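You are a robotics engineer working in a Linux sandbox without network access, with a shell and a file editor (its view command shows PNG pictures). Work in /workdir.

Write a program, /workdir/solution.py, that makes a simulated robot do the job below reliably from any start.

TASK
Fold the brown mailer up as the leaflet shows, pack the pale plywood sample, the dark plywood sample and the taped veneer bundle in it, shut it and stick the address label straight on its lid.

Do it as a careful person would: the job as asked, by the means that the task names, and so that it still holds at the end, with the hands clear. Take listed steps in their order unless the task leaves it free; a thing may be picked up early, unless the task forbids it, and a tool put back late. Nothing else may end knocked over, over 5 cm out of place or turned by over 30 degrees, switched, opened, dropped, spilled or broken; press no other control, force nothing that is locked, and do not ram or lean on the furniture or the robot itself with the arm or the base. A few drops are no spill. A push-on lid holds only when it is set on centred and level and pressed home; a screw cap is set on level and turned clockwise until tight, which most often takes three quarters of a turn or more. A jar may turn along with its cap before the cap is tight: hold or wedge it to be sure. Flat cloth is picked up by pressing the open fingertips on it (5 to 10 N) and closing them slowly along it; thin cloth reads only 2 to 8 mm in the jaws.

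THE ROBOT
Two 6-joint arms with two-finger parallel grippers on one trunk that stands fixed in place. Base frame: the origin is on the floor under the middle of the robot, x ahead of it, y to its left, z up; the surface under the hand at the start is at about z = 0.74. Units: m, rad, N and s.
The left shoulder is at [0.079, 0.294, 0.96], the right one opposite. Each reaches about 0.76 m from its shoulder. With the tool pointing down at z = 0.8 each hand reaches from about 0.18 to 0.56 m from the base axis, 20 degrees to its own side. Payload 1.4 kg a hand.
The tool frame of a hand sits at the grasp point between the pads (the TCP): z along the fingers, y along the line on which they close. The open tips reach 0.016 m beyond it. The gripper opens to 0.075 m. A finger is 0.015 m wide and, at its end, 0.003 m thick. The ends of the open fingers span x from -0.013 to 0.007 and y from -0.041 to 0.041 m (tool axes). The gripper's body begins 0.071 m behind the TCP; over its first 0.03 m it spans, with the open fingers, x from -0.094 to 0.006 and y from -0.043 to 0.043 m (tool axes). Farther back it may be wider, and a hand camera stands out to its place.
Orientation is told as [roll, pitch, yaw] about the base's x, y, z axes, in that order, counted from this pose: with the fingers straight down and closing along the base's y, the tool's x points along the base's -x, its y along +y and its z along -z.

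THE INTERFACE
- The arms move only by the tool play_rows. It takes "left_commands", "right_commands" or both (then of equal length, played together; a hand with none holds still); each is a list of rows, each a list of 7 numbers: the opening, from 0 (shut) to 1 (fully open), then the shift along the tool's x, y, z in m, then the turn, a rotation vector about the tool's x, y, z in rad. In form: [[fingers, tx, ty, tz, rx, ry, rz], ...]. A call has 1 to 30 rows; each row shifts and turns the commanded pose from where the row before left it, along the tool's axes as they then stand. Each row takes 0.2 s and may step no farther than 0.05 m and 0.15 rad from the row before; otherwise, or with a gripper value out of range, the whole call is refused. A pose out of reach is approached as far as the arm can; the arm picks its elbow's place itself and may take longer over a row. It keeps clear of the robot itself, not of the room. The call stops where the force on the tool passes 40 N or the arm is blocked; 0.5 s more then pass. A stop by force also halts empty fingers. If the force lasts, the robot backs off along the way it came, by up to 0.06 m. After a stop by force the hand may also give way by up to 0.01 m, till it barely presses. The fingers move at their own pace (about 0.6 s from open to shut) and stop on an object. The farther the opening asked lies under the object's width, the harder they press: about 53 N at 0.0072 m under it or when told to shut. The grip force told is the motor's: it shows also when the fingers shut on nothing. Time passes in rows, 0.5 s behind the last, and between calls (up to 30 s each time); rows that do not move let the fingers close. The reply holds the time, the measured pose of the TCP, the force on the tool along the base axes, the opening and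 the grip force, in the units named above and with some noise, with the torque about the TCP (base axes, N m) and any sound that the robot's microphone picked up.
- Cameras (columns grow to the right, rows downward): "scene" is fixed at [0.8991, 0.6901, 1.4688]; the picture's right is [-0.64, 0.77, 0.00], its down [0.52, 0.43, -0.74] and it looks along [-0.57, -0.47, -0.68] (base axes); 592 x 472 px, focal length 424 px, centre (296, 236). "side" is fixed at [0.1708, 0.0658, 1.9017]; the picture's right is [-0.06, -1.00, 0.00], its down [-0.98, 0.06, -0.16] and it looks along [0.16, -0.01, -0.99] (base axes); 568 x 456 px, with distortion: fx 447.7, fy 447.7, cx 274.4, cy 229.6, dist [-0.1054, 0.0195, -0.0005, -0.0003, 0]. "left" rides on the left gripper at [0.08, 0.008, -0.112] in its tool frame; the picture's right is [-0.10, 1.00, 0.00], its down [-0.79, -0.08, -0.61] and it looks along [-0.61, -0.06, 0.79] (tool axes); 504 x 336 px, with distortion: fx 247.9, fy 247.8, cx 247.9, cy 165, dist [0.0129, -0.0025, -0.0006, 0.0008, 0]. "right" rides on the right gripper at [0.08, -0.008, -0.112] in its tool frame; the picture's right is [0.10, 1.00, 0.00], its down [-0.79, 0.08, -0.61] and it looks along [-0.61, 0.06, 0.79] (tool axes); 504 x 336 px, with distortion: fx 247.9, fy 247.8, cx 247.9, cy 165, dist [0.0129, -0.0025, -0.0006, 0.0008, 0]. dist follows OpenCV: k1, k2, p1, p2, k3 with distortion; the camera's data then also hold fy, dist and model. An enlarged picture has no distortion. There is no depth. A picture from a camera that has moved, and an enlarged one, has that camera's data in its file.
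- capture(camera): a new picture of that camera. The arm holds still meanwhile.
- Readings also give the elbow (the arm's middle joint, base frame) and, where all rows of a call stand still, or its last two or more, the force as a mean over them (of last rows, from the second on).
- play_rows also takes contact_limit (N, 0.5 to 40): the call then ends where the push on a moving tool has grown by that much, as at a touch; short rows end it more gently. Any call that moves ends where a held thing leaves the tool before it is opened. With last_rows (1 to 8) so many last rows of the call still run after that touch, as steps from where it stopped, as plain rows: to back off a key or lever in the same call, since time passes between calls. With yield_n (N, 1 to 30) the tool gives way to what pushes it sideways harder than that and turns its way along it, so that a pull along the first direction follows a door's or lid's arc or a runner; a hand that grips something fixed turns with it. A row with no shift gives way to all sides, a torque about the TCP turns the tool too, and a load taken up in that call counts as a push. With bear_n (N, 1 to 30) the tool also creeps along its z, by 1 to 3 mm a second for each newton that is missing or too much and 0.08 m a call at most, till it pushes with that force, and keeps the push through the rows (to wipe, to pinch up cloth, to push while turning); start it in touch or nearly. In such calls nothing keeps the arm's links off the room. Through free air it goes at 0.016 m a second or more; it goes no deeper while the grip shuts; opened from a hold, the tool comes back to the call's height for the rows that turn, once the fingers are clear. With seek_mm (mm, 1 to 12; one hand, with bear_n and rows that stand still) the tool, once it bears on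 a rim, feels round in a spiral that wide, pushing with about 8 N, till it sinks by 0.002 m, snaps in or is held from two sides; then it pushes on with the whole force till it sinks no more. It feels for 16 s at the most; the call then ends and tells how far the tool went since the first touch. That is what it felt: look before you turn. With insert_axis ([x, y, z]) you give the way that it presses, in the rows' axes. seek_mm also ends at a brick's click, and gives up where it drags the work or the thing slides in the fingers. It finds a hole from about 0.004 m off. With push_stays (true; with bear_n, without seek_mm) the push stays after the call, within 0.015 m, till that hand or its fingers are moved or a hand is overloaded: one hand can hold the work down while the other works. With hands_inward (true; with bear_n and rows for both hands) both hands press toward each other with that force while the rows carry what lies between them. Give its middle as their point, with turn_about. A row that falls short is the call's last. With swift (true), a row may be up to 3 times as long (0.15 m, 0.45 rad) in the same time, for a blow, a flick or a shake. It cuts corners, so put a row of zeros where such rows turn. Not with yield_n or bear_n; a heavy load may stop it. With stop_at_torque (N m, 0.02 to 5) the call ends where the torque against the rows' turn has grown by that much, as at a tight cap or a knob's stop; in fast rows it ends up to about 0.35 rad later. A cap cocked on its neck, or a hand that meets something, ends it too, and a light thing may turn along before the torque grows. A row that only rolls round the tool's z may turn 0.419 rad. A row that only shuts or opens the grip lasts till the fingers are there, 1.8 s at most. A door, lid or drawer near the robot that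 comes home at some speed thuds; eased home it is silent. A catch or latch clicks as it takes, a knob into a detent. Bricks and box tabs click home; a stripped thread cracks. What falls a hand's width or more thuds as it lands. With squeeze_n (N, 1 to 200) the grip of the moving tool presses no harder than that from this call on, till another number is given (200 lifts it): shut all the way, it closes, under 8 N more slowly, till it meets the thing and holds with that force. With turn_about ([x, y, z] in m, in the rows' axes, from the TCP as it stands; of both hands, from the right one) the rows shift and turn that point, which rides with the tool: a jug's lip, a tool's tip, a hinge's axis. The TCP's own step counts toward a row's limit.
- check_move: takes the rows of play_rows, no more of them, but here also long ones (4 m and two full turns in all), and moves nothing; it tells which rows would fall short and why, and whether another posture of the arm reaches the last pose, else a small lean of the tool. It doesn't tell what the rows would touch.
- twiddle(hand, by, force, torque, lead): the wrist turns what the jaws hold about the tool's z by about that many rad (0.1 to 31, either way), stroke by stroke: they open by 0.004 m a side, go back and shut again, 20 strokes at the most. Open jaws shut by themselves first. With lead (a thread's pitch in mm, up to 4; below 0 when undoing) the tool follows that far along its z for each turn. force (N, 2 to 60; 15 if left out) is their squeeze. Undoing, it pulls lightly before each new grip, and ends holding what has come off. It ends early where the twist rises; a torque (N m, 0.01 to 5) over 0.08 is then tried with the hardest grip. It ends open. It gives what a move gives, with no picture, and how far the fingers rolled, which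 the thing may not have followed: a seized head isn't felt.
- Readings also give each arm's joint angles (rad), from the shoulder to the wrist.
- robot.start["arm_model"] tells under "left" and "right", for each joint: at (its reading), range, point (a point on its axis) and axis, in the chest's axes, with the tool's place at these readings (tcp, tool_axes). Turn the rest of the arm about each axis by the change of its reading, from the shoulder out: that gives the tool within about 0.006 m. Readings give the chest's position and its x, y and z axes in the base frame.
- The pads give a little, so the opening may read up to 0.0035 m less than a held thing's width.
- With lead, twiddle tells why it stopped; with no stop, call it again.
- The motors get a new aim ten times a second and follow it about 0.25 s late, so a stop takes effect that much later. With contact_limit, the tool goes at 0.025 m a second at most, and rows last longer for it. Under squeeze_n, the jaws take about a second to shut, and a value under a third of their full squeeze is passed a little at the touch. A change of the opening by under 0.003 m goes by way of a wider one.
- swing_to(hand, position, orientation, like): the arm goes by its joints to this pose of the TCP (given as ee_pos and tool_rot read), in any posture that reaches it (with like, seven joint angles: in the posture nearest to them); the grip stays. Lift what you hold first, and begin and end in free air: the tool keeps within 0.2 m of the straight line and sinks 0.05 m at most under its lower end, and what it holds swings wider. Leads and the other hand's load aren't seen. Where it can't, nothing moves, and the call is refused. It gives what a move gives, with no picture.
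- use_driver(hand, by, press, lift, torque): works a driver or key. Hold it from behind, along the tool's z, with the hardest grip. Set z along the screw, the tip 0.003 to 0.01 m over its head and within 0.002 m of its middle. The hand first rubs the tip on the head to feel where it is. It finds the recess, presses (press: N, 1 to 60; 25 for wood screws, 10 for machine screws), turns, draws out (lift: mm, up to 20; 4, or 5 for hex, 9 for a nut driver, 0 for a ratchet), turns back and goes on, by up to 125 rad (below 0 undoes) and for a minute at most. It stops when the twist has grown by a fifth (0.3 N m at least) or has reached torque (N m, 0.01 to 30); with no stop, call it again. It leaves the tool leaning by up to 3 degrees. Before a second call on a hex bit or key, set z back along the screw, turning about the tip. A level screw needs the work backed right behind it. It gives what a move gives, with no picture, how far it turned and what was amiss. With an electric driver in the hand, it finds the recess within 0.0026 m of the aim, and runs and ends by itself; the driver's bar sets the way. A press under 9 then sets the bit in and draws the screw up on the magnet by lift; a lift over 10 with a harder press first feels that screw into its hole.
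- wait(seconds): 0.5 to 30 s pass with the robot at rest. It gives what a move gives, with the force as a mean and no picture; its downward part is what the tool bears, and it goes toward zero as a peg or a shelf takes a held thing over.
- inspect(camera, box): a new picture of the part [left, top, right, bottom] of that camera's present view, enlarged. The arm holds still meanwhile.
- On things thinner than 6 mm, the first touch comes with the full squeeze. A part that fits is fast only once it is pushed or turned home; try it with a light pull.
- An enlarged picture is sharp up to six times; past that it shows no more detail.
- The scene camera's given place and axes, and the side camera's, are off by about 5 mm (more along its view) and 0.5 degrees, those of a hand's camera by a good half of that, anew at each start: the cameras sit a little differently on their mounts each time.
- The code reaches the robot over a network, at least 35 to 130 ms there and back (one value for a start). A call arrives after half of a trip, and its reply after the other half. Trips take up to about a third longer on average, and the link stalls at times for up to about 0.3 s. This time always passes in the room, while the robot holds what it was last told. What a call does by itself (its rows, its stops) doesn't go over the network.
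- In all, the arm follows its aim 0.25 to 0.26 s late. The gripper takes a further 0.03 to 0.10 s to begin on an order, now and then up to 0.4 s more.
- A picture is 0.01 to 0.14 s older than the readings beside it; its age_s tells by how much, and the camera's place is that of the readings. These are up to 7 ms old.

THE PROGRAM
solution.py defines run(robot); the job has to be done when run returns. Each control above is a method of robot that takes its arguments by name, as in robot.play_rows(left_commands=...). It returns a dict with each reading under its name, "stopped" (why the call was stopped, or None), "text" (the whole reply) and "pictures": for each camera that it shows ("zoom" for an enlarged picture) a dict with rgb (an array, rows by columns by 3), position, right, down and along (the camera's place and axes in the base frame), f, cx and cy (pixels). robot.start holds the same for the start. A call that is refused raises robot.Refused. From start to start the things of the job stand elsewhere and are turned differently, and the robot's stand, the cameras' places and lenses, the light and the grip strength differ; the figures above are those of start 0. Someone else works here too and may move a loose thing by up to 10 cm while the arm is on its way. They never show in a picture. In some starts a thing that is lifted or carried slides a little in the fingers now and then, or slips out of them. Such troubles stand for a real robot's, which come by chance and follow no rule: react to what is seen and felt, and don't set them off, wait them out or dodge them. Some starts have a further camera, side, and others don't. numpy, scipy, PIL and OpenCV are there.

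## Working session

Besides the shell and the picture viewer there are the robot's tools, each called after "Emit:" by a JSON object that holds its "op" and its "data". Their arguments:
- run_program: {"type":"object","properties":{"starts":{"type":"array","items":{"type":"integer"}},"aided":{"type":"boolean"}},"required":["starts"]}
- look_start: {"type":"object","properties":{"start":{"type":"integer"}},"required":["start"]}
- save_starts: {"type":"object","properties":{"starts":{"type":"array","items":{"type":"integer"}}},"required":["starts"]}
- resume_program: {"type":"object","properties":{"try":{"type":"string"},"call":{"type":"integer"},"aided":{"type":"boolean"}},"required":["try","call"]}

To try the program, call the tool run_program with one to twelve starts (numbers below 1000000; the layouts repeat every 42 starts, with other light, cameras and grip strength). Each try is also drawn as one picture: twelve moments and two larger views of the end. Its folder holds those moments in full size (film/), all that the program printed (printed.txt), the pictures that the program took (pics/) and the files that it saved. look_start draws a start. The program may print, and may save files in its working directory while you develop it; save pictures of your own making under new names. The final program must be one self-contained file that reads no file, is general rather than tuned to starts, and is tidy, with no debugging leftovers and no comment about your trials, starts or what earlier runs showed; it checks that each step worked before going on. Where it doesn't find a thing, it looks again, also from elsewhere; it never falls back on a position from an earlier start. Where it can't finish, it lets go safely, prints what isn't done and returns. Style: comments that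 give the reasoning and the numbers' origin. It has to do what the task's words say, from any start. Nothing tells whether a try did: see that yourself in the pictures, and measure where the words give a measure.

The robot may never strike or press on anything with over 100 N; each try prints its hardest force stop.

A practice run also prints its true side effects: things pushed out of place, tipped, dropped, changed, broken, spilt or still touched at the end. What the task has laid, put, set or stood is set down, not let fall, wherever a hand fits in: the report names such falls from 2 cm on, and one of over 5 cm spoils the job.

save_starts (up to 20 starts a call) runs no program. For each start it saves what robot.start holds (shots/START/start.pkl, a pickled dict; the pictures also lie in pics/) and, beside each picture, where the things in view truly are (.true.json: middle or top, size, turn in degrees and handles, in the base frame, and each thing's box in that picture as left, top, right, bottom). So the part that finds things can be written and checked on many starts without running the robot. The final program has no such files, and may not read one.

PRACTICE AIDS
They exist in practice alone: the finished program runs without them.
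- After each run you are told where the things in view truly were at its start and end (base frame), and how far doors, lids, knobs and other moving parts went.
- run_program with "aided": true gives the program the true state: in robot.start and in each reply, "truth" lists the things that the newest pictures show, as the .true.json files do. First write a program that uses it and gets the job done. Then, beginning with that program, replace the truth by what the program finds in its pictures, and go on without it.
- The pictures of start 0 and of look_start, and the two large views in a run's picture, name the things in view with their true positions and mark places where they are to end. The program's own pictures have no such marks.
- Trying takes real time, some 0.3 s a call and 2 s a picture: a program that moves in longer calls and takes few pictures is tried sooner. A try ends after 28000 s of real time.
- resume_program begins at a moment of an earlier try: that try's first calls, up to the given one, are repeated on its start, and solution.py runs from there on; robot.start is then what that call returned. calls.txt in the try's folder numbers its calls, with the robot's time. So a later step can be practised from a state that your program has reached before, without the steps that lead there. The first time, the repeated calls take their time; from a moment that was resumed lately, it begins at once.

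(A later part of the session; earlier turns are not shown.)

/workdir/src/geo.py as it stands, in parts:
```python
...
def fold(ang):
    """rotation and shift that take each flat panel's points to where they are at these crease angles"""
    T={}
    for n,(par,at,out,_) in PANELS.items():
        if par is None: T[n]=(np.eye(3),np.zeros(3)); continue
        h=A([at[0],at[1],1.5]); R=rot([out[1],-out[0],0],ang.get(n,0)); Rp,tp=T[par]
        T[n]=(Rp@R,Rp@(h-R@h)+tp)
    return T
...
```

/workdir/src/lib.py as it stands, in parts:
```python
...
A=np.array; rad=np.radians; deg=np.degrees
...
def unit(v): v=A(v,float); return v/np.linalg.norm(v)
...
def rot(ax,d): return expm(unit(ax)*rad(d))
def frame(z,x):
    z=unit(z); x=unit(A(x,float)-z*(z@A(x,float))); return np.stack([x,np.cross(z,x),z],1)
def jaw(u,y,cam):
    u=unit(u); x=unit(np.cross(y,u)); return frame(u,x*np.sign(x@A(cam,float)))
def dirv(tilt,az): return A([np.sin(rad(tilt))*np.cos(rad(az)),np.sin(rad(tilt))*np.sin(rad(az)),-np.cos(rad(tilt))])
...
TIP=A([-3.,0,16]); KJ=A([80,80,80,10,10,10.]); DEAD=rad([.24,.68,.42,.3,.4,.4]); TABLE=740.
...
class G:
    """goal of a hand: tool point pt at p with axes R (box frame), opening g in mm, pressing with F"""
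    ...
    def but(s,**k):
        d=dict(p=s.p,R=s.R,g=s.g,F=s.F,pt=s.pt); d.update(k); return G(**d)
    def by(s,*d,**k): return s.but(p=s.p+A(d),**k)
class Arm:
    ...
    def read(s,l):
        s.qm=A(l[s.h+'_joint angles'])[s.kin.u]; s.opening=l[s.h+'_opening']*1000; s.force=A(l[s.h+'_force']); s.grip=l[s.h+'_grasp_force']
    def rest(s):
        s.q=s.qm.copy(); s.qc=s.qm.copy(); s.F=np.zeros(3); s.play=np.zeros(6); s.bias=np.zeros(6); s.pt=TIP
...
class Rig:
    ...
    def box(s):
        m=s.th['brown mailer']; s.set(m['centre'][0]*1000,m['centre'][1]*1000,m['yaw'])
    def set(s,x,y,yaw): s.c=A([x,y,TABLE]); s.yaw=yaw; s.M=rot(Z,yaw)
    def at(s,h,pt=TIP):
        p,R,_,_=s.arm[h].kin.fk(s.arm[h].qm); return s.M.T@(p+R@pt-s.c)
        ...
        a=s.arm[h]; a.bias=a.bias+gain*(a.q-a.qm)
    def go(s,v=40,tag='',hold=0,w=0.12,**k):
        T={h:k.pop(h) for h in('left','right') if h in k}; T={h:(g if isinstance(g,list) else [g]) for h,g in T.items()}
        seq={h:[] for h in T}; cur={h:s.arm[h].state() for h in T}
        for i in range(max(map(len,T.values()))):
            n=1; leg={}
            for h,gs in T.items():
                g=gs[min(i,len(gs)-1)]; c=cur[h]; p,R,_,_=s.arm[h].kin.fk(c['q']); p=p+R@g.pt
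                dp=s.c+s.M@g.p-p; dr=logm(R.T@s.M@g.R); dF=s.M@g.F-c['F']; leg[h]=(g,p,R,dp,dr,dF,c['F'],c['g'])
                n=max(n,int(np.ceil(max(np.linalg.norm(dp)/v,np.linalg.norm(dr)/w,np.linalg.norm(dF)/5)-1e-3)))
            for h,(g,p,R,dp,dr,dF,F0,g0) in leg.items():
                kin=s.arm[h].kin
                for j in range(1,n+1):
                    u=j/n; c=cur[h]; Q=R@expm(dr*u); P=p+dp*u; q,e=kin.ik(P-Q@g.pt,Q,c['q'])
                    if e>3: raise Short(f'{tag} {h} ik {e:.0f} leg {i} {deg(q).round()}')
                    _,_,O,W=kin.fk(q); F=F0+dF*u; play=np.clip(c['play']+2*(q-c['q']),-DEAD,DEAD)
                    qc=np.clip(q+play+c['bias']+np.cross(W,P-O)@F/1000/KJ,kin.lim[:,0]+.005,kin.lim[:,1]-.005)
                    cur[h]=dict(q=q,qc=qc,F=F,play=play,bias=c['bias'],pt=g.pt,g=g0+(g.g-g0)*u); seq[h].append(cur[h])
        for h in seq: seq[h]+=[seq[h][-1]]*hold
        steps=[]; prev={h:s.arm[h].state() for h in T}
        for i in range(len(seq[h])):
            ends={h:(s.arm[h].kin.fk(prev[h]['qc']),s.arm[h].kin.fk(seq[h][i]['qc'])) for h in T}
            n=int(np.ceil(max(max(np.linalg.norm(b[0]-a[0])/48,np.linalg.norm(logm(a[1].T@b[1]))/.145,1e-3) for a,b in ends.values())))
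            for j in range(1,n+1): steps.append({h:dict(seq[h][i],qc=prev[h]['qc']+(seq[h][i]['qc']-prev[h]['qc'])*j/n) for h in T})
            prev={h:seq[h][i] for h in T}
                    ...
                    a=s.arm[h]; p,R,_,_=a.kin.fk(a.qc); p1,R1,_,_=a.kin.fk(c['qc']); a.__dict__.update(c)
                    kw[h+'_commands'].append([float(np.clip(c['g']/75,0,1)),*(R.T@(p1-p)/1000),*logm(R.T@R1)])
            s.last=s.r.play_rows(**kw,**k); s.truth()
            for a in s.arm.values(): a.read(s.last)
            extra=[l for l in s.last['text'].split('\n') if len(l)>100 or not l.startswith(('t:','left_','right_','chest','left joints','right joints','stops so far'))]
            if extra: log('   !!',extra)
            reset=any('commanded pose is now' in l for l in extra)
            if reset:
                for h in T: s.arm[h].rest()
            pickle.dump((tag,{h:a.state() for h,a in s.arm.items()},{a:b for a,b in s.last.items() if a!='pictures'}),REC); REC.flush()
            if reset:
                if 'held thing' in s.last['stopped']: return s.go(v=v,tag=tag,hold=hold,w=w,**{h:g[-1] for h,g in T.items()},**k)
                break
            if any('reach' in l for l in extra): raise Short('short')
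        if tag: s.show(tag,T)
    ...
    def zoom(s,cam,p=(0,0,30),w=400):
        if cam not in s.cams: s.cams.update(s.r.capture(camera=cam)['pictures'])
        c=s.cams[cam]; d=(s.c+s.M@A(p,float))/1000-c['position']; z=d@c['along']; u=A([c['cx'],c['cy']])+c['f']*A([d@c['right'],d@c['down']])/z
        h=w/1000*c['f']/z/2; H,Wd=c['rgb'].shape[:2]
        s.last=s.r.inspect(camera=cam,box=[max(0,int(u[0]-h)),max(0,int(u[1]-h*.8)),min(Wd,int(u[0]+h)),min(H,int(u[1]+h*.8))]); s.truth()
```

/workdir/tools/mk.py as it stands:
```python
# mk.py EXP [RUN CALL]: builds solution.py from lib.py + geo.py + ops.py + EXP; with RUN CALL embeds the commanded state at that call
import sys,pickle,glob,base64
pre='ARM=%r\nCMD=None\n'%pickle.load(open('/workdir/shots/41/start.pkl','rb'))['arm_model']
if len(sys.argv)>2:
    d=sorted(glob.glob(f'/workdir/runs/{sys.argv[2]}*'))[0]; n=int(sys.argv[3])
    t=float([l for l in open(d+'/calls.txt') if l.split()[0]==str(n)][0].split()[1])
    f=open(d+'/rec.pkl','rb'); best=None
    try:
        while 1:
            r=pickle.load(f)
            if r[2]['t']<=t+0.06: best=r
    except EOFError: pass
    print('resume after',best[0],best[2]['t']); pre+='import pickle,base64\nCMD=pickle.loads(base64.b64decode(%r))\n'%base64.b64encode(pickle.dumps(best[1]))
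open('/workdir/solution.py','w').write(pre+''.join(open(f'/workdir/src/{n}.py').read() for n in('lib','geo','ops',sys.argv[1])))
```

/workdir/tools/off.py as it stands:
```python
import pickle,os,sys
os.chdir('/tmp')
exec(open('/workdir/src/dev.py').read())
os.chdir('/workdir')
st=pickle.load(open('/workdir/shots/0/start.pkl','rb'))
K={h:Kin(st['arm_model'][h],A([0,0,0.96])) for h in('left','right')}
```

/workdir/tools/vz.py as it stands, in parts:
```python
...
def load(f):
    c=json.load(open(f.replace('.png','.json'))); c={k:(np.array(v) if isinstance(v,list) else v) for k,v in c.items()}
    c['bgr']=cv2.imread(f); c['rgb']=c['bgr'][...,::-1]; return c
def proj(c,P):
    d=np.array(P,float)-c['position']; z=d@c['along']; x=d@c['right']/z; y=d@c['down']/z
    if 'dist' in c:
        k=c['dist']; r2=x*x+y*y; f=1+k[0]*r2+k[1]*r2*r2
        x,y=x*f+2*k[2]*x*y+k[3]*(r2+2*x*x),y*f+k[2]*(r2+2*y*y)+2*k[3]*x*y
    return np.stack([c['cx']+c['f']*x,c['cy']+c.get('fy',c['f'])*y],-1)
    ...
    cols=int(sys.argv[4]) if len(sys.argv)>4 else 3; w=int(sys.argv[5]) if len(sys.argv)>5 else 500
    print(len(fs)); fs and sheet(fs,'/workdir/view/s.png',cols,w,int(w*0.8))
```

Emit:
{"op": "run_program", "data": {"starts": [41], "aided": true}}

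```text
start 41: the program ran to its end; ended at 65 s after 30 calls; force stops 0; side effects: none; picture: runs/028_start41/film.png
truly, at the start (base frame, m): brown mailer middle [0.462, -0.021, 0.741], turned -88.0 degrees; pale plywood sample middle [0.571, 0.234, 0.749], turned 124.0 degrees; brown mailer inside top [0.466, -0.02, 0.743], turned -88.0 degrees; dark plywood sample middle [0.401, 0.331, 0.749], turned 1.0 degrees; taped veneer bundle middle [0.371, -0.337, 0.749], turned 48.0 degrees; address label middle [0.66, -0.33, 0.815], turned -74.0 degrees; brown mailer left front ear middle [0.367, 0.104, 0.741], turned to -0.0 degrees (shut 90.0, open 0.0); brown mailer front wall middle [0.369, -0.023, 0.741], turned to 0.0 degrees (shut 90.0, open 0.0); brown mailer left outer wall middle [0.458, 0.114, 0.741], turned to 0.0 degrees (shut 90.0, open 0.0); brown mailer left wall top middle [0.457, 0.149, 0.741], turned to 0.0 degrees (shut 90.0, open 0.0); brown mailer left inner wall middle [0.456, 0.184, 0.741], turned to 0.0 degrees (shut 90.0, open 0.0); brown mailer right front ear middle [0.374, -0.15, 0.741], turned to -0.0 degrees (shut 90.0, open 0.0); brown mailer left back ear middle [0.55, 0.109, 0.741], turned to 0.0 degrees (shut 90.0, open 0.0); brown mailer right outer wall middle [0.466, -0.155, 0.741], turned to 0.0 degrees (shut 90.0, open 0.0); brown mailer right wall top middle [0.467, -0.19, 0.741], turned to 0.0 degrees (shut 90.0, open 0.0); brown mailer right inner wall middle [0.468, -0.225, 0.741], turned to 0.0 degrees (shut 90.0, open 0.0)
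truly, at the end (base frame, m): brown mailer middle [0.53, 0.017, 0.741], turned -78.0 degrees; pale plywood sample middle [0.574, 0.244, 0.749], turned 124.0 degrees; brown mailer inside top [0.534, 0.018, 0.743], turned -78.0 degrees; dark plywood sample middle [0.401, 0.331, 0.749], turned 1.0 degrees; taped veneer bundle middle [0.371, -0.337, 0.749], turned 48.0 degrees; address label middle [0.66, -0.33, 0.815], turned -74.0 degrees; brown mailer right front ear middle [0.466, -0.127, 0.742], turned to 0.2 degrees (shut 90.0, open 0.0); brown mailer back wall middle [0.621, 0.036, 0.742], turned to 0.0 degrees (shut 90.0, open 0.0); brown mailer front wall middle [0.439, -0.002, 0.742], turned to 0.1 degrees (shut 90.0, open 0.0); brown mailer left outer wall middle [0.502, 0.149, 0.742], turned to 0.1 degrees (shut 90.0, open 0.0); brown mailer left back ear middle [0.594, 0.16, 0.742], turned to 0.0 degrees (shut 90.0, open 0.0); brown mailer left wall top middle [0.495, 0.183, 0.742], turned to -0.1 degrees (shut 90.0, open 0.0); brown mailer right outer wall middle [0.558, -0.115, 0.742], turned to 0.0 degrees (shut 90.0, open 0.0); brown mailer left front ear middle [0.414, 0.123, 0.742], turned to 0.2 degrees (shut 90.0, open 0.0); brown mailer right wall top middle [0.565, -0.15, 0.742], turned to -0.0 degrees (shut 90.0, open 0.0); brown mailer lid middle [0.71, 0.055, 0.742], turned to -0.0 degrees (shut 90.0, open 0.0)
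truly, parts that move: brown mailer left front ear turns from 90 (shut) to 0 (open) degrees: -0 at the start, -0 to 0.3 on the way, 0.2 at the end; brown mailer front wall turns from 90 (shut) to 0 (open) degrees: 0 at the start, 0 to 0.2 on the way, 0.1 at the end; brown mailer left outer wall turns from 90 (shut) to 0 (open) degrees: 0 at the start, 0 to 0.8 on the way, 0.1 at the end; brown mailer left wall top turns from 90 (shut) to 0 (open) degrees: 0 at the start, -0.2 to 0 on the way, -0.1 at the end; brown mailer left inner wall turns from 90 (shut) to 0 (open) degrees: 0 at the start, -0.1 to 0 on the way, -0.1 at the end; brown mailer right front ear turns from 90 (shut) to 0 (open) degrees: -0 at the start, -0 to 0.2 on the way, 0.2 at the end; brown mailer left back ear turns from 90 (shut) to 0 (open) degrees: 0 at the start, 0 to 0.2 on the way, 0 at the end; brown mailer right outer wall turns from 90 (shut) to 0 (open) degrees: 0 at the start, 0 to 0.3 on the way, 0 at the end
```

```bash
cd /workdir; cat $(ls -d runs/* | tail -1)/log.txt
```

```text
above 3.8 L[-29 28 63] d[1 0 0] F[-3 -5 0] o0 R[52 -136 58] d[2 -1 -2] F[0 -1 0] o30 box[0 0 1]0/0 
touch 6.0 L[-34 23 7] d[-4 -5 7] F[-0 -1 11] o0 box[0 0 1]0/0 
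hold 7.7 L[-39 19 1] d[-9 -9 -6] F[2 1 23] o0 box[0 0 1]0/0 
touch 9.9 R[55 -141 4] d[5 -5 7] F[3 -5 18] o30 box[0 0 1]0/0 
edge N8 t5 11.1 R[53 -114 6] d[3 12 2] F[0 -8 0] o31 box[-1 3 1]1/0 
lift 13.7 R[34 -39 49] d[-16 74 33] F[-0 0 -1] o30 box[-1 12 1]6/0 
lift 15.4 R[35 -35 64] d[-15 73 33] F[-0 -0 -1] o30 box[-1 12 1]6/0 
touch 18.8 R[53 -141 5] d[3 -5 7] F[2 -4 14] o30 box[0 0 1]0/0 
edge N14 t5 20.6 R[42 -9 53] d[-8 117 48] F[0 -0 0] o30 box[1 8 1]4/0 
lift 30.5 R[39 47 57] d[-11 55 42] F[3 -18 0] o31 box[1 8 1]4/0 
lift 32.3 R[44 48 62] d[-6 51 31] F[2 -16 -3] o31 box[0 8 1]4/0 
touch 36.5 R[51 -136 9] d[1 0 11] F[2 -2 12] o30 box[0 0 1]0/0 
edge N14 t-5 37.9 R[56 -70 13] d[6 56 5] F[3 -16 -0] o29 box[-1 1 1]0/0 
lift 43.4 R[54 -49 17] d[4 20 -3] F[1 -18 -6] o28 box[-11 26 1]0/0 
   !! ['the left forearm leant on something, up to 4 N']
lift 45.1 R[50 54 85] d[0 117 49] F[1 -3 -1] o30 box[-11 26 1]0/0 
touch 49.0 R[52 -138 7] d[2 -2 10] F[1 -4 12] o30 box[0 0 1]0/0 
edge N20 t0 50.6 R[56 -24 33] d[6 101 27] F[1 -12 -3] o29 box[0 0 1]0/0 
   !! ['stopped in row 9 (right hand): the arm was blocked (hand on the other arm); the commanded pose is now the measured one']
lift 60.1 R[36 8 37] d[0 0 0] F[1 -3 1] o30 box[-14 29 1]0/0 
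lift 62.7 R[33 77 66] d[-17 95 33] F[-2 -15 -4] o29 box[-14 29 1]0/0 
```

```bash
cd /workdir; python3 - <<'EOF'
s=open('src/lib.py').read()
s=s.replace("def go(s,v=40,tag='',hold=0,w=0.12,**k):","def go(s,v=40,tag='',hold=0,w=0.12,rows=1,**k):")
s=s.replace("n=1; leg={}","n=rows; leg={}")
s=s.replace("leg[h]=(g,p,R,dp,dr,dF,c['F'],c['g'])","leg[h]=(g,p,R,dp,dr,dF,c['F'],c['g'],c['pt'])")
s=s.replace("for h,(g,p,R,dp,dr,dF,F0,g0) in leg.items():","for h,(g,p,R,dp,dr,dF,F0,g0,pt0) in leg.items():")
s=s.replace("np.cross(W,P-O)@F","np.cross(W,P+Q@(pt0-g.pt)*(1-u)-O)@F")
open('src/lib.py','w').write(s)
EOF
cat > src/ops.py <<'EOF'
def arc(n,th,x,r,off=0,ang=None):
    """point r from the hinge of wall n (front/back), x along it, off outside its outer face; and the inward normal"""
    R,t=fold(dict(ang or {},**{n:th}))[n]; s=-1 if n=='fw' else 1
    return R@A([x,s*(61.5+r),-off])+t,R[:,2]
def moment(th,k): return k*rad(min(th,0.45*th+5.5))
def touch(b,h,g,f=2,tag='touch'):
    b.go(**{h:g.by(0,0,20)}); b.go(**{h:g.by(0,0,-3,F=[0,0,-f])},v=8,tag=tag); p=g.p.copy(); p[2]=b.at(h,g.pt)[2]; return g.but(p=p)
def pinch(b,h,mid,out,cam,beta,top,press=22):
    """open jaws across a flat panel (middle at mid, reaching toward out); beta leans the hand toward the camera's side"""
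    ax=np.cross(out,Z); R0=frame(-Z*np.cos(rad(beta))-A(cam)*np.sin(rad(beta)),cam); RR=lambda t:rot(ax,t)@R0
    g=touch(b,h,G([*mid,3],RR(-3),75)); g=g.but(F=[0,0,-press]); b.go(**{h:g},tag='press')
    b.go(**{h:g.but(g=45)},hold=1,squeeze_n=12,tag='close'); o=b.arm[h].opening
    pA=TIP-Y*np.sign(R0[:,1]@out)*(o/2+1.5); p=b.at(h,pA); p0=g.p+g.R@(pA-TIP); p[:2]=p0[:2]; g=G(p,RR(1),45,g.F,pA)
    b.go(**{h:g},rows=5,tag='shift'); g=g.but(R=RR(top)); b.go(**{h:g},w=.028,tag='tilt'); o=b.arm[h].opening
    b.go(**{h:[g.but(F=[0,0,-3]),g.but(p=g.p-5*out+10*Z,g=75,F=[0,0,0]),g.but(p=g.p+60*Z,R=RR(0),g=75,F=[0,0,0])]},v=25,tag='off')
    return o
EOF
cat > src/x2.py <<'EOF'
def run(robot):
    b=Rig(robot); b.box(); x=50
    b.go(left=G([-250,-80,200],frame(-Z,[-.5,-.87,0]),0),right=G([x,-91,100],frame(-Z,X),75))
    for i in range(4):
        b.box(); pinch(b,'right',(55,-90),-Y,X,15,24 if b.ang['fw']<4 else 34)
        if b.ang['fw']>14: break
    else: return
    b.box(); H=G([-35,28,3],jaw(dirv(25,10),Y,-X),0)
    def RR(t,be=25): return rot(X,t)@frame(dirv(be,180),X)
    pB=TIP+A([0,-np.sign(RR(0)[1,1])*15,0])
    b.go(left=H.by(0,0,60),right=G([x,-140,50],RR(35),30,pt=pB),tag='above')
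    H=touch(b,'left',H); b.go(left=H.but(F=[0,0,-25]),tag='hold')
    b.go(right=[G([x,-135,9],RR(35),30,pt=pB),G([x,-113,9],RR(35),30,pt=pB)],v=8,tag='under')
    for th in(30,45,60,80,100,120,135,150,165,180):
        p,n=arc('fw',th,x,50,np.interp(th,[30,55],[6,0])); t=np.interp(th,[100,140],[35,20]); r=arc('fw',th,x,0)[0]-p
        b.go(right=G(p,RR(t),30,n*moment(th,.5)/.053+unit(r)*np.interp(th,[45,70],[2,0]),pB),v=8,tag=f'a{th}')
    b.go(right=G(p,RR(t),30,[0,0,-25],pB),v=8,tag='press'); b.zoom('scene')
    b.go(right=[G(arc('fw',th,x,50)[0],RR(25),30,pt=pB) for th in(150,120,90,60)],v=15,tag='back')
    b.go(right=G([x,-110,100],RR(0),30,pt=pB),tag='off'); b.zoom('scene')
EOF
python3 tools/mk.py x2
```

```text
(no output)
```

Emit:
{"op": "run_program", "data": {"starts": [41], "aided": true}}

```text
start 41: the program ran to its end; ended at 66 s after 35 calls; force stops 1, the hardest at 41 N; side effects: none; picture: runs/029_start41/film.png
truly, at the start (base frame, m): brown mailer middle [0.462, -0.021, 0.741], turned -88.0 degrees; pale plywood sample middle [0.571, 0.234, 0.749], turned 124.0 degrees; brown mailer inside top [0.466, -0.02, 0.743], turned -88.0 degrees; dark plywood sample middle [0.401, 0.331, 0.749], turned 1.0 degrees; taped veneer bundle middle [0.371, -0.337, 0.749], turned 48.0 degrees; address label middle [0.66, -0.33, 0.815], turned -74.0 degrees; brown mailer left front ear middle [0.367, 0.104, 0.741], turned to -0.0 degrees (shut 90.0, open 0.0); brown mailer front wall middle [0.369, -0.023, 0.741], turned to 0.0 degrees (shut 90.0, open 0.0); brown mailer left outer wall middle [0.458, 0.114, 0.741], turned to 0.0 degrees (shut 90.0, open 0.0); brown mailer left wall top middle [0.457, 0.149, 0.741], turned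 to 0.0 degrees (shut 90.0, open 0.0); brown mailer left inner wall middle [0.456, 0.184, 0.741], turned to 0.0 degrees (shut 90.0, open 0.0); brown mailer right front ear middle [0.374, -0.15, 0.741], turned to -0.0 degrees (shut 90.0, open 0.0); brown mailer left back ear middle [0.55, 0.109, 0.741], turned to 0.0 degrees (shut 90.0, open 0.0); brown mailer right outer wall middle [0.466, -0.155, 0.741], turned to 0.0 degrees (shut 90.0, open 0.0); brown mailer right wall top middle [0.467, -0.19, 0.741], turned to 0.0 degrees (shut 90.0, open 0.0); brown mailer right inner wall middle [0.468, -0.225, 0.741], turned to 0.0 degrees (shut 90.0, open 0.0)
truly, at the end (base frame, m): brown mailer middle [0.543, -0.005, 0.742], turned -72.0 degrees; pale plywood sample middle [0.571, 0.234, 0.749], turned 124.0 degrees; brown mailer inside top [0.546, -0.004, 0.743], turned -72.0 degrees; dark plywood sample middle [0.401, 0.331, 0.749], turned 1.0 degrees; taped veneer bundle middle [0.371, -0.337, 0.749], turned 48.0 degrees; address label middle [0.66, -0.33, 0.815], turned -74.0 degrees; brown mailer front wall middle [0.455, -0.033, 0.749], turned to 14.5 degrees (shut 90.0, open 0.0); brown mailer left front ear middle [0.417, 0.089, 0.749], turned to -0.0 degrees (shut 90.0, open 0.0); brown mailer left outer wall middle [0.501, 0.123, 0.742], turned to 0.0 degrees (shut 90.0, open 0.0); brown mailer left wall top middle [0.491, 0.157, 0.742], turned to -0.0 degrees (shut 90.0, open 0.0); brown mailer back wall middle [0.631, 0.023, 0.742], turned to -0.2 degrees (shut 90.0, open 0.0); brown mailer left back ear middle [0.591, 0.144, 0.742], turned to 0.3 degrees (shut 90.0, open 0.0); brown mailer left inner wall middle [0.48, 0.189, 0.742], turned to -0.0 degrees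 (shut 90.0, open 0.0); brown mailer right front ear middle [0.495, -0.154, 0.749], turned to 0.0 degrees (shut 90.0, open 0.0); brown mailer right outer wall middle [0.584, -0.134, 0.742], turned to 0.0 degrees (shut 90.0, open 0.0); brown mailer right back ear middle [0.669, -0.098, 0.742], turned to 0.1 degrees (shut 90.0, open 0.0)
truly, parts that move: brown mailer left front ear turns from 90 (shut) to 0 (open) degrees: -0 at the start, -0 to -0 on the way, -0 at the end; brown mailer front wall turns from 90 (shut) to 0 (open) degrees: 0 at the start, 0 to 44.7 on the way, 14.5 at the end; brown mailer left outer wall turns from 90 (shut) to 0 (open) degrees: 0 at the start, 0 to 0.6 on the way, 0 at the end; brown mailer left wall top turns from 90 (shut) to 0 (open) degrees: 0 at the start, 0 to 0 on the way, -0 at the end; brown mailer left inner wall turns from 90 (shut) to 0 (open) degrees: 0 at the start, 0 to 0 on the way, -0 at the end; brown mailer right front ear turns from 90 (shut) to 0 (open) degrees: -0 at the start, -0 to -0 on the way, 0 at the end; brown mailer left back ear turns from 90 (shut) to 0 (open) degrees: 0 at the start, 0 to 0.3 on the way, 0.3 at the end; brown mailer right outer wall turns from 90 (shut) to 0 (open) degrees: 0 at the start, -0.1 to 0.2 on the way, 0 at the end
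```

```bash
cd /workdir; cat $(ls -d runs/* | tail -1)/log.txt
```

```text
touch 6.2 R[57 -93 4] d[2 -3 4] F[2 -3 7] o75 box[0 0 2]0/0 
press 7.5 R[58 -96 2] d[3 -6 -2] F[-1 0 20] o75 box[0 0 1]0/0 
close 13.3 R[58 -94 2] d[3 -4 -2] F[0 -1 19] o67 box[-0 -2 2]-1/0 
shift 15.4 R[59 -62 1] d[4 -7 -2] F[-1 -3 24] o67 box[-0 -2 1]-1/0 fw=4
tilt 19.0 R[58 -55 1] d[3 -0 -3] F[-1 -3 22] o66 box[-0 -2 1]-1/0 fw=29
off 21.4 R[56 -54 62] d[1 1 -1] F[-1 2 0] o75 box[-0 -1 2]-1/0 fw=8
touch 23.6 R[57 -94 5] d[2 -4 5] F[2 -3 7] o74 box[0 0 1]0/0 
press 24.9 R[58 -96 3] d[3 -6 -2] F[-1 -0 17] o75 box[0 0 2]0/0 
close 30.7 R[60 -95 2] d[5 -5 -2] F[-1 0 19] o65 box[-0 -3 2]0/0 
shift 32.8 R[61 -63 1] d[6 -7 -2] F[-1 -1 23] o65 box[-0 -3 2]0/0 fw=12
tilt 37.6 R[62 -59 -1] d[7 -3 -4] F[1 -3 20] o59 box[-0 -2 1]0/0 fw=45
off 40.2 R[54 -56 64] d[-1 0 0] F[-1 4 0] o75 box[-0 -1 2]0/0 fw=19
above 43.2 L[-34 30 63] d[1 2 0] F[-1 -3 0] o0 R[50 -139 52] d[0 1 2] F[-1 0 -1] o33 box[0 0 2]0/0 
touch 45.2 L[-38 24 8] d[-3 -4 8] F[-3 -3 9] o0 box[0 0 1]0/0 
hold 46.8 L[-43 21 2] d[-8 -7 -6] F[2 1 22] o0 box[0 0 1]0/0 
   !! ['stopped in row 9 (right hand): the force on the tool passed its limit at 41 N (the readings are from after the stop); the commanded pose is now the measured one']
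under 49.4 R[53 -125 16] d[0 0 0] F[-1 -1 1] o30 box[1 1 2]0/0 fw=15
a30 50.8 R[54 -92 29] d[3 16 9] F[2 -3 2] o30 box[-2 17 2]4/0 fw=25
a45 52.0 R[56 -82 42] d[6 17 8] F[2 -2 -3] o30 box[-2 20 4]5/2 bw=2 fw=34
a60 53.0 R[60 -70 53] d[10 17 8] F[3 -3 -2] o30 box[-1 25 6]7/4 bw=4 fw=38
a80 54.2 R[64 -49 63] d[14 23 12] F[4 -5 -1] o30 box[-1 37 9]11/7 bw=6 fw=42
a100 55.3 R[69 -30 59] d[19 24 8] F[4 -5 0] o30 box[-7 50 8]18/6 fw=39
a120 56.5 R[69 -16 46] d[19 22 0] F[3 -5 -1] o30 box[-12 68 6]19/4 bw=4 fw=33
a135 57.5 R[68 -6 32] d[18 21 -6] F[1 -4 1] o30 box[-14 85 4]19/2 bw=2 fw=25
a150 58.5 R[71 -11 10] d[21 8 -17] F[1 -3 2] o30 box[-14 87 2]18/0 bw=-0 fw=18
a165 59.5 R[71 -14 5] d[21 -0 -11] F[3 -3 12] o30 box[-14 87 2]18/0 fw=11
a180 60.4 R[69 -16 2] d[19 -5 -1] F[4 -4 22] o30 box[-14 87 2]18/0 fw=10
press 61.6 R[72 -24 -5] d[22 -12 -8] F[1 -2 30] o30 box[-14 87 2]18/0 
back 64.5 R[52 -88 42] d[2 0 -2] F[-0 1 -2] o30 box[-15 83 2]17/0 fw=14
off 65.8 R[51 -110 98] d[1 0 -2] F[-1 0 1] o30 box[-15 83 2]17/0 
```

```bash
cd /workdir; python3 - <<'EOF'
s=open('src/lib.py').read()
s=s.replace("for h in T: s.arm[h].rest()","for h in s.arm: s.arm[h].rest()")
open('src/lib.py','w').write(s)
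s=open('src/x2.py').read()
s=s.replace("""    b.go(right=[G([x,-135,9],RR(35),30,pt=pB),G([x,-113,9],RR(35),30,pt=pB)],v=8,tag='under')
""","""    g=touch(b,'right',G([x,-132,5],RR(35),30,pt=pB)); b.go(right=[g.by(0,0,4),g.by(0,17,7)],v=5,tag='under')
""")
open('src/x2.py','w').write(s)
EOF
python3 tools/mk.py x2
```

```text
(no output)
```

Emit:
{"op": "run_program", "data": {"starts": [41], "aided": true}}

```text
start 41: the program ran to its end; ended at 65 s after 37 calls; force stops 0; side effects: sample box is still touched; picture: runs/030_start41/film.png
truly, at the start (base frame, m): brown mailer middle [0.462, -0.021, 0.741], turned -88.0 degrees; pale plywood sample middle [0.571, 0.234, 0.749], turned 124.0 degrees; brown mailer inside top [0.466, -0.02, 0.743], turned -88.0 degrees; dark plywood sample middle [0.401, 0.331, 0.749], turned 1.0 degrees; taped veneer bundle middle [0.371, -0.337, 0.749], turned 48.0 degrees; address label middle [0.66, -0.33, 0.815], turned -74.0 degrees; brown mailer left front ear middle [0.367, 0.104, 0.741], turned to -0.0 degrees (shut 90.0, open 0.0); brown mailer front wall middle [0.369, -0.023, 0.741], turned to 0.0 degrees (shut 90.0, open 0.0); brown mailer left outer wall middle [0.458, 0.114, 0.741], turned to 0.0 degrees (shut 90.0, open 0.0); brown mailer left wall top middle [0.457, 0.149, 0.741], turned to 0.0 degrees (shut 90.0, open 0.0); brown mailer left inner wall middle [0.456, 0.184, 0.741], turned to 0.0 degrees (shut 90.0, open 0.0); brown mailer right front ear middle [0.374, -0.15, 0.741], turned to -0.0 degrees (shut 90.0, open 0.0); brown mailer left back ear middle [0.55, 0.109, 0.741], turned to 0.0 degrees (shut 90.0, open 0.0); brown mailer right outer wall middle [0.466, -0.155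, 0.741], turned to 0.0 degrees (shut 90.0, open 0.0); brown mailer right wall top middle [0.467, -0.19, 0.741], turned to 0.0 degrees (shut 90.0, open 0.0); brown mailer right inner wall middle [0.468, -0.225, 0.741], turned to 0.0 degrees (shut 90.0, open 0.0)
truly, at the end (base frame, m): brown mailer middle [0.476, -0.025, 0.741], turned -82.0 degrees; pale plywood sample middle [0.571, 0.234, 0.749], turned 124.0 degrees; brown mailer inside top [0.48, -0.025, 0.743], turned -82.0 degrees; dark plywood sample middle [0.401, 0.331, 0.749], turned 1.0 degrees; taped veneer bundle middle [0.371, -0.337, 0.749], turned 48.0 degrees; address label middle [0.66, -0.33, 0.815], turned -74.0 degrees; brown mailer back wall middle [0.568, -0.013, 0.742], turned to 0.0 degrees (shut 90.0, open 0.0); brown mailer left outer wall middle [0.458, 0.108, 0.742], turned to 0.0 degrees (shut 90.0, open 0.0); brown mailer front wall middle [0.41, -0.034, 0.772], turned to 80.8 degrees (shut 90.0, open 0.0); brown mailer left back ear middle [0.55, 0.113, 0.742], turned to 0.1 degrees (shut 90.0, open 0.0); brown mailer right front ear middle [0.411, -0.158, 0.769], turned to -33.6 degrees (shut 90.0, open 0.0); brown mailer left wall top middle [0.453, 0.143, 0.742], turned to -0.0 degrees (shut 90.0, open 0.0); brown mailer left front ear middle [0.379, 0.085, 0.769], turned to -34.3 degrees (shut 90.0, open 0.0); brown mailer left inner wall middle [0.449, 0.177, 0.742], turned to 0.0 degrees (shut 90.0, open 0.0); brown mailer lid middle [0.659, -0.001, 0.742], turned to -0.0 degrees (shut 90.0, open 0.0); brown mailer left lid wing middle [0.644, 0.114, 0.742], turned to 0.0 degrees (shut 90.0, open 0.0)
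truly, parts that move: brown mailer left front ear turns from 90 (shut) to 0 (open) degrees: -0 at the start, -70.5 to -0 on the way, -34.3 at the end; brown mailer front wall turns from 90 (shut) to 0 (open) degrees: 0 at the start, 0 to 159 on the way, 80.8 at the end; brown mailer left outer wall turns from 90 (shut) to 0 (open) degrees: 0 at the start, 0 to 0.2 on the way, 0 at the end; brown mailer left wall top turns from 90 (shut) to 0 (open) degrees: 0 at the start, 0 to 0 on the way, -0 at the end; brown mailer left inner wall turns from 90 (shut) to 0 (open) degrees: 0 at the start, 0 to 0 on the way, 0 at the end; brown mailer right front ear turns from 90 (shut) to 0 (open) degrees: -0 at the start, -70.5 to -0 on the way, -33.6 at the end; brown mailer left back ear turns from 90 (shut) to 0 (open) degrees: 0 at the start, 0 to 0.1 on the way, 0.1 at the end; brown mailer right outer wall turns from 90 (shut) to 0 (open) degrees: 0 at the start, 0 to 0.2 on the way, 0 at the end
```

```bash
cd /workdir; tail -n +13 $(ls -d runs/* | tail -1)/log.txt
```

```text
above 42.0 L[-35 28 63] d[-0 0 0] F[-2 -2 0] o0 R[50 -139 52] d[-0 1 2] F[1 0 -0] o33 box[0 0 2]0/0 
touch 44.0 L[-36 25 8] d[-1 -3 8] F[-1 -2 8] o0 box[0 0 1]0/0 
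hold 45.6 L[-42 21 2] d[-7 -7 -7] F[0 -0 22] o0 box[0 0 1]0/0 
touch 47.5 R[54 -136 7] d[4 -4 5] F[6 -11 21] o30 box[0 0 1]0/0 fw=18
under 49.3 R[49 -116 14] d[-1 -1 1] F[0 -3 2] o30 box[0 0 1]0/0 
a30 50.3 R[48 -100 28] d[-2 9 8] F[1 -3 -3] o30 box[0 0 1]0/0 fw=36
a45 51.5 R[49 -90 39] d[-1 10 5] F[-0 -1 -6] o30 box[0 0 2]0/0 fw=49
a60 52.5 R[52 -82 44] d[2 6 0] F[-1 -4 -5] o30 box[1 2 2]1/0 fw=56
a80 53.6 R[61 -64 50] d[11 7 -0] F[2 -4 -3] o30 box[5 9 3]5/1 bw=1 fw=64
a100 54.8 R[63 -44 52] d[13 10 1] F[3 -6 0] o30 box[6 13 1]7/0 bw=0 fw=84
a120 56.0 R[60 -21 48] d[10 17 2] F[1 -6 2] o30 box[6 13 1]7/0 fw=116
a135 57.0 R[59 -9 38] d[9 18 1] F[1 -5 4] o30 box[6 13 1]7/0 fw=134
a150 58.0 R[59 -8 35] d[9 11 7] F[3 -7 13] o30 box[6 13 1]7/0 fw=139 lfe=-7 rfe=-7
a165 59.0 R[57 -6 31] d[7 7 15] F[5 -8 21] o30 box[6 13 1]7/0 fw=144 lfe=-20 rfe=-20
a180 59.9 R[56 -9 21] d[6 3 18] F[7 -9 27] o30 box[6 13 1]7/0 fw=149 lfe=-34 rfe=-34
press 61.1 R[58 -10 12] d[8 1 9] F[8 -6 32] o30 box[5 13 1]7/0 fw=159 lfe=-70 rfe=-70
back 64.0 R[48 -75 52] d[-2 13 8] F[-1 4 -1] o30 box[5 13 1]7/0 fw=81 lfe=-34 rfe=-34
off 65.4 R[50 -110 99] d[0 0 -1] F[1 -2 0] o30 box[5 13 1]7/0 
```

```bash
cd /workdir
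cat > /tmp/t.py <<'EOF'
exec(open('/workdir/tools/plan.py').read()); sys.path.insert(0,'tools')
import json,glob,vz
names=set(); ims=[]
gx,gy=np.meshgrid(np.linspace(0.65,-0.65,260),np.linspace(1.05,0.05,200))
for n in range(42):
    best=None
    for cam in('side','scene'):
        c=vz.load(f'shots/{n}/pics/000_{cam}.png')
        for t in json.load(open(f'shots/{n}/pics/000_{cam}.true.json')): names.add(t['name'])
        if best is None or c['along'][2]<best['along'][2]: best=c
    uv=vz.proj(best,np.stack([gy,gx,gx*0+0.74],-1)).astype(np.float32)
    im=cv2.remap(best['bgr'],uv[...,0],uv[...,1],cv2.INTER_LINEAR)
    px=lambda x,y:(int((0.65-y)/1.3*260),int((1.05-x)*200))
    for x in(0.2,0.4,0.6,0.8): cv2.line(im,px(x,.03),px(x,-.03),(0,0,255),1)
    cv2.putText(im,str(n),(2,14),0,0.5,(0,255,255),2); ims.append(im)
cv2.imwrite('view/s.png',np.vstack([np.hstack(ims[i:i+7]) for i in range(0,42,7)]))
print(names)
EOF
python3 /tmp/t.py
```

```text
Traceback (most recent call last):
  File "/tmp/t.py", line 9, in <module>
    for t in json.load(open(f'shots/{n}/pics/000_{cam}.true.json')): names.add(t['name'])
                                                                               ~^^^^^^^^
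TypeError: string indices must be integers, not 'str'
```

View /workdir/view/s.png

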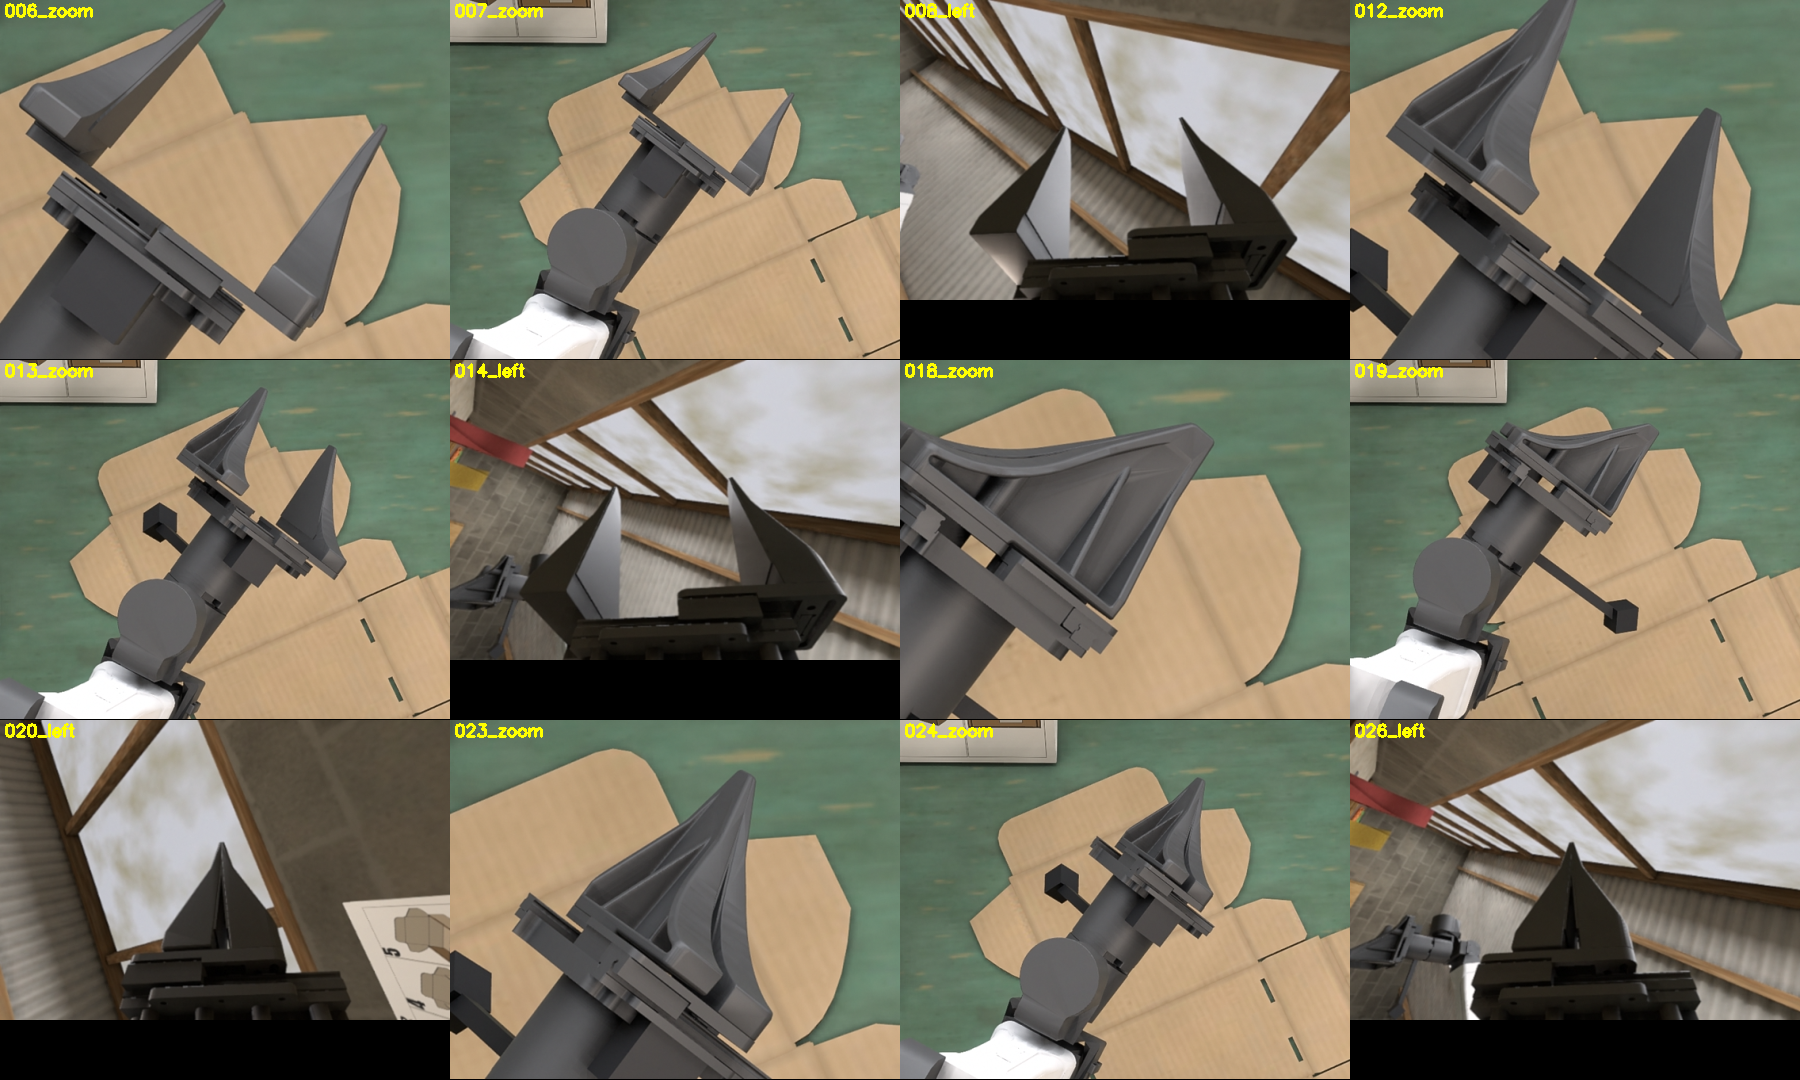

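```bash
cd /workdir; python3 -c "
import json; d=json.load(open('shots/0/pics/000_side.true.json')); print(d.keys())"; sed -i "s/true.json')): names/true.json'))['things']: names/" /tmp/t.py; python3 /tmp/t.py
```

```text
dict_keys(['time_s', 'things'])
{'brown mailer right back ear', 'pale plywood sample', 'brown mailer left lid wing', 'label feeder', 'brown mailer front wall', 'brown mailer lid', 'brown mailer left inner wall', 'address label', 'brown mailer left front ear', 'brown mailer inside', 'brown mailer back wall', 'brown mailer left outer wall', 'brown mailer right outer wall', 'brown mailer', 'brown mailer right lid wing', 'taped veneer bundle', 'dark plywood sample', 'brown mailer tuck flap', 'brown mailer left wall top', 'brown mailer right front ear', 'brown mailer left back ear', 'brown mailer right inner wall', 'brown mailer right wall top'}
```

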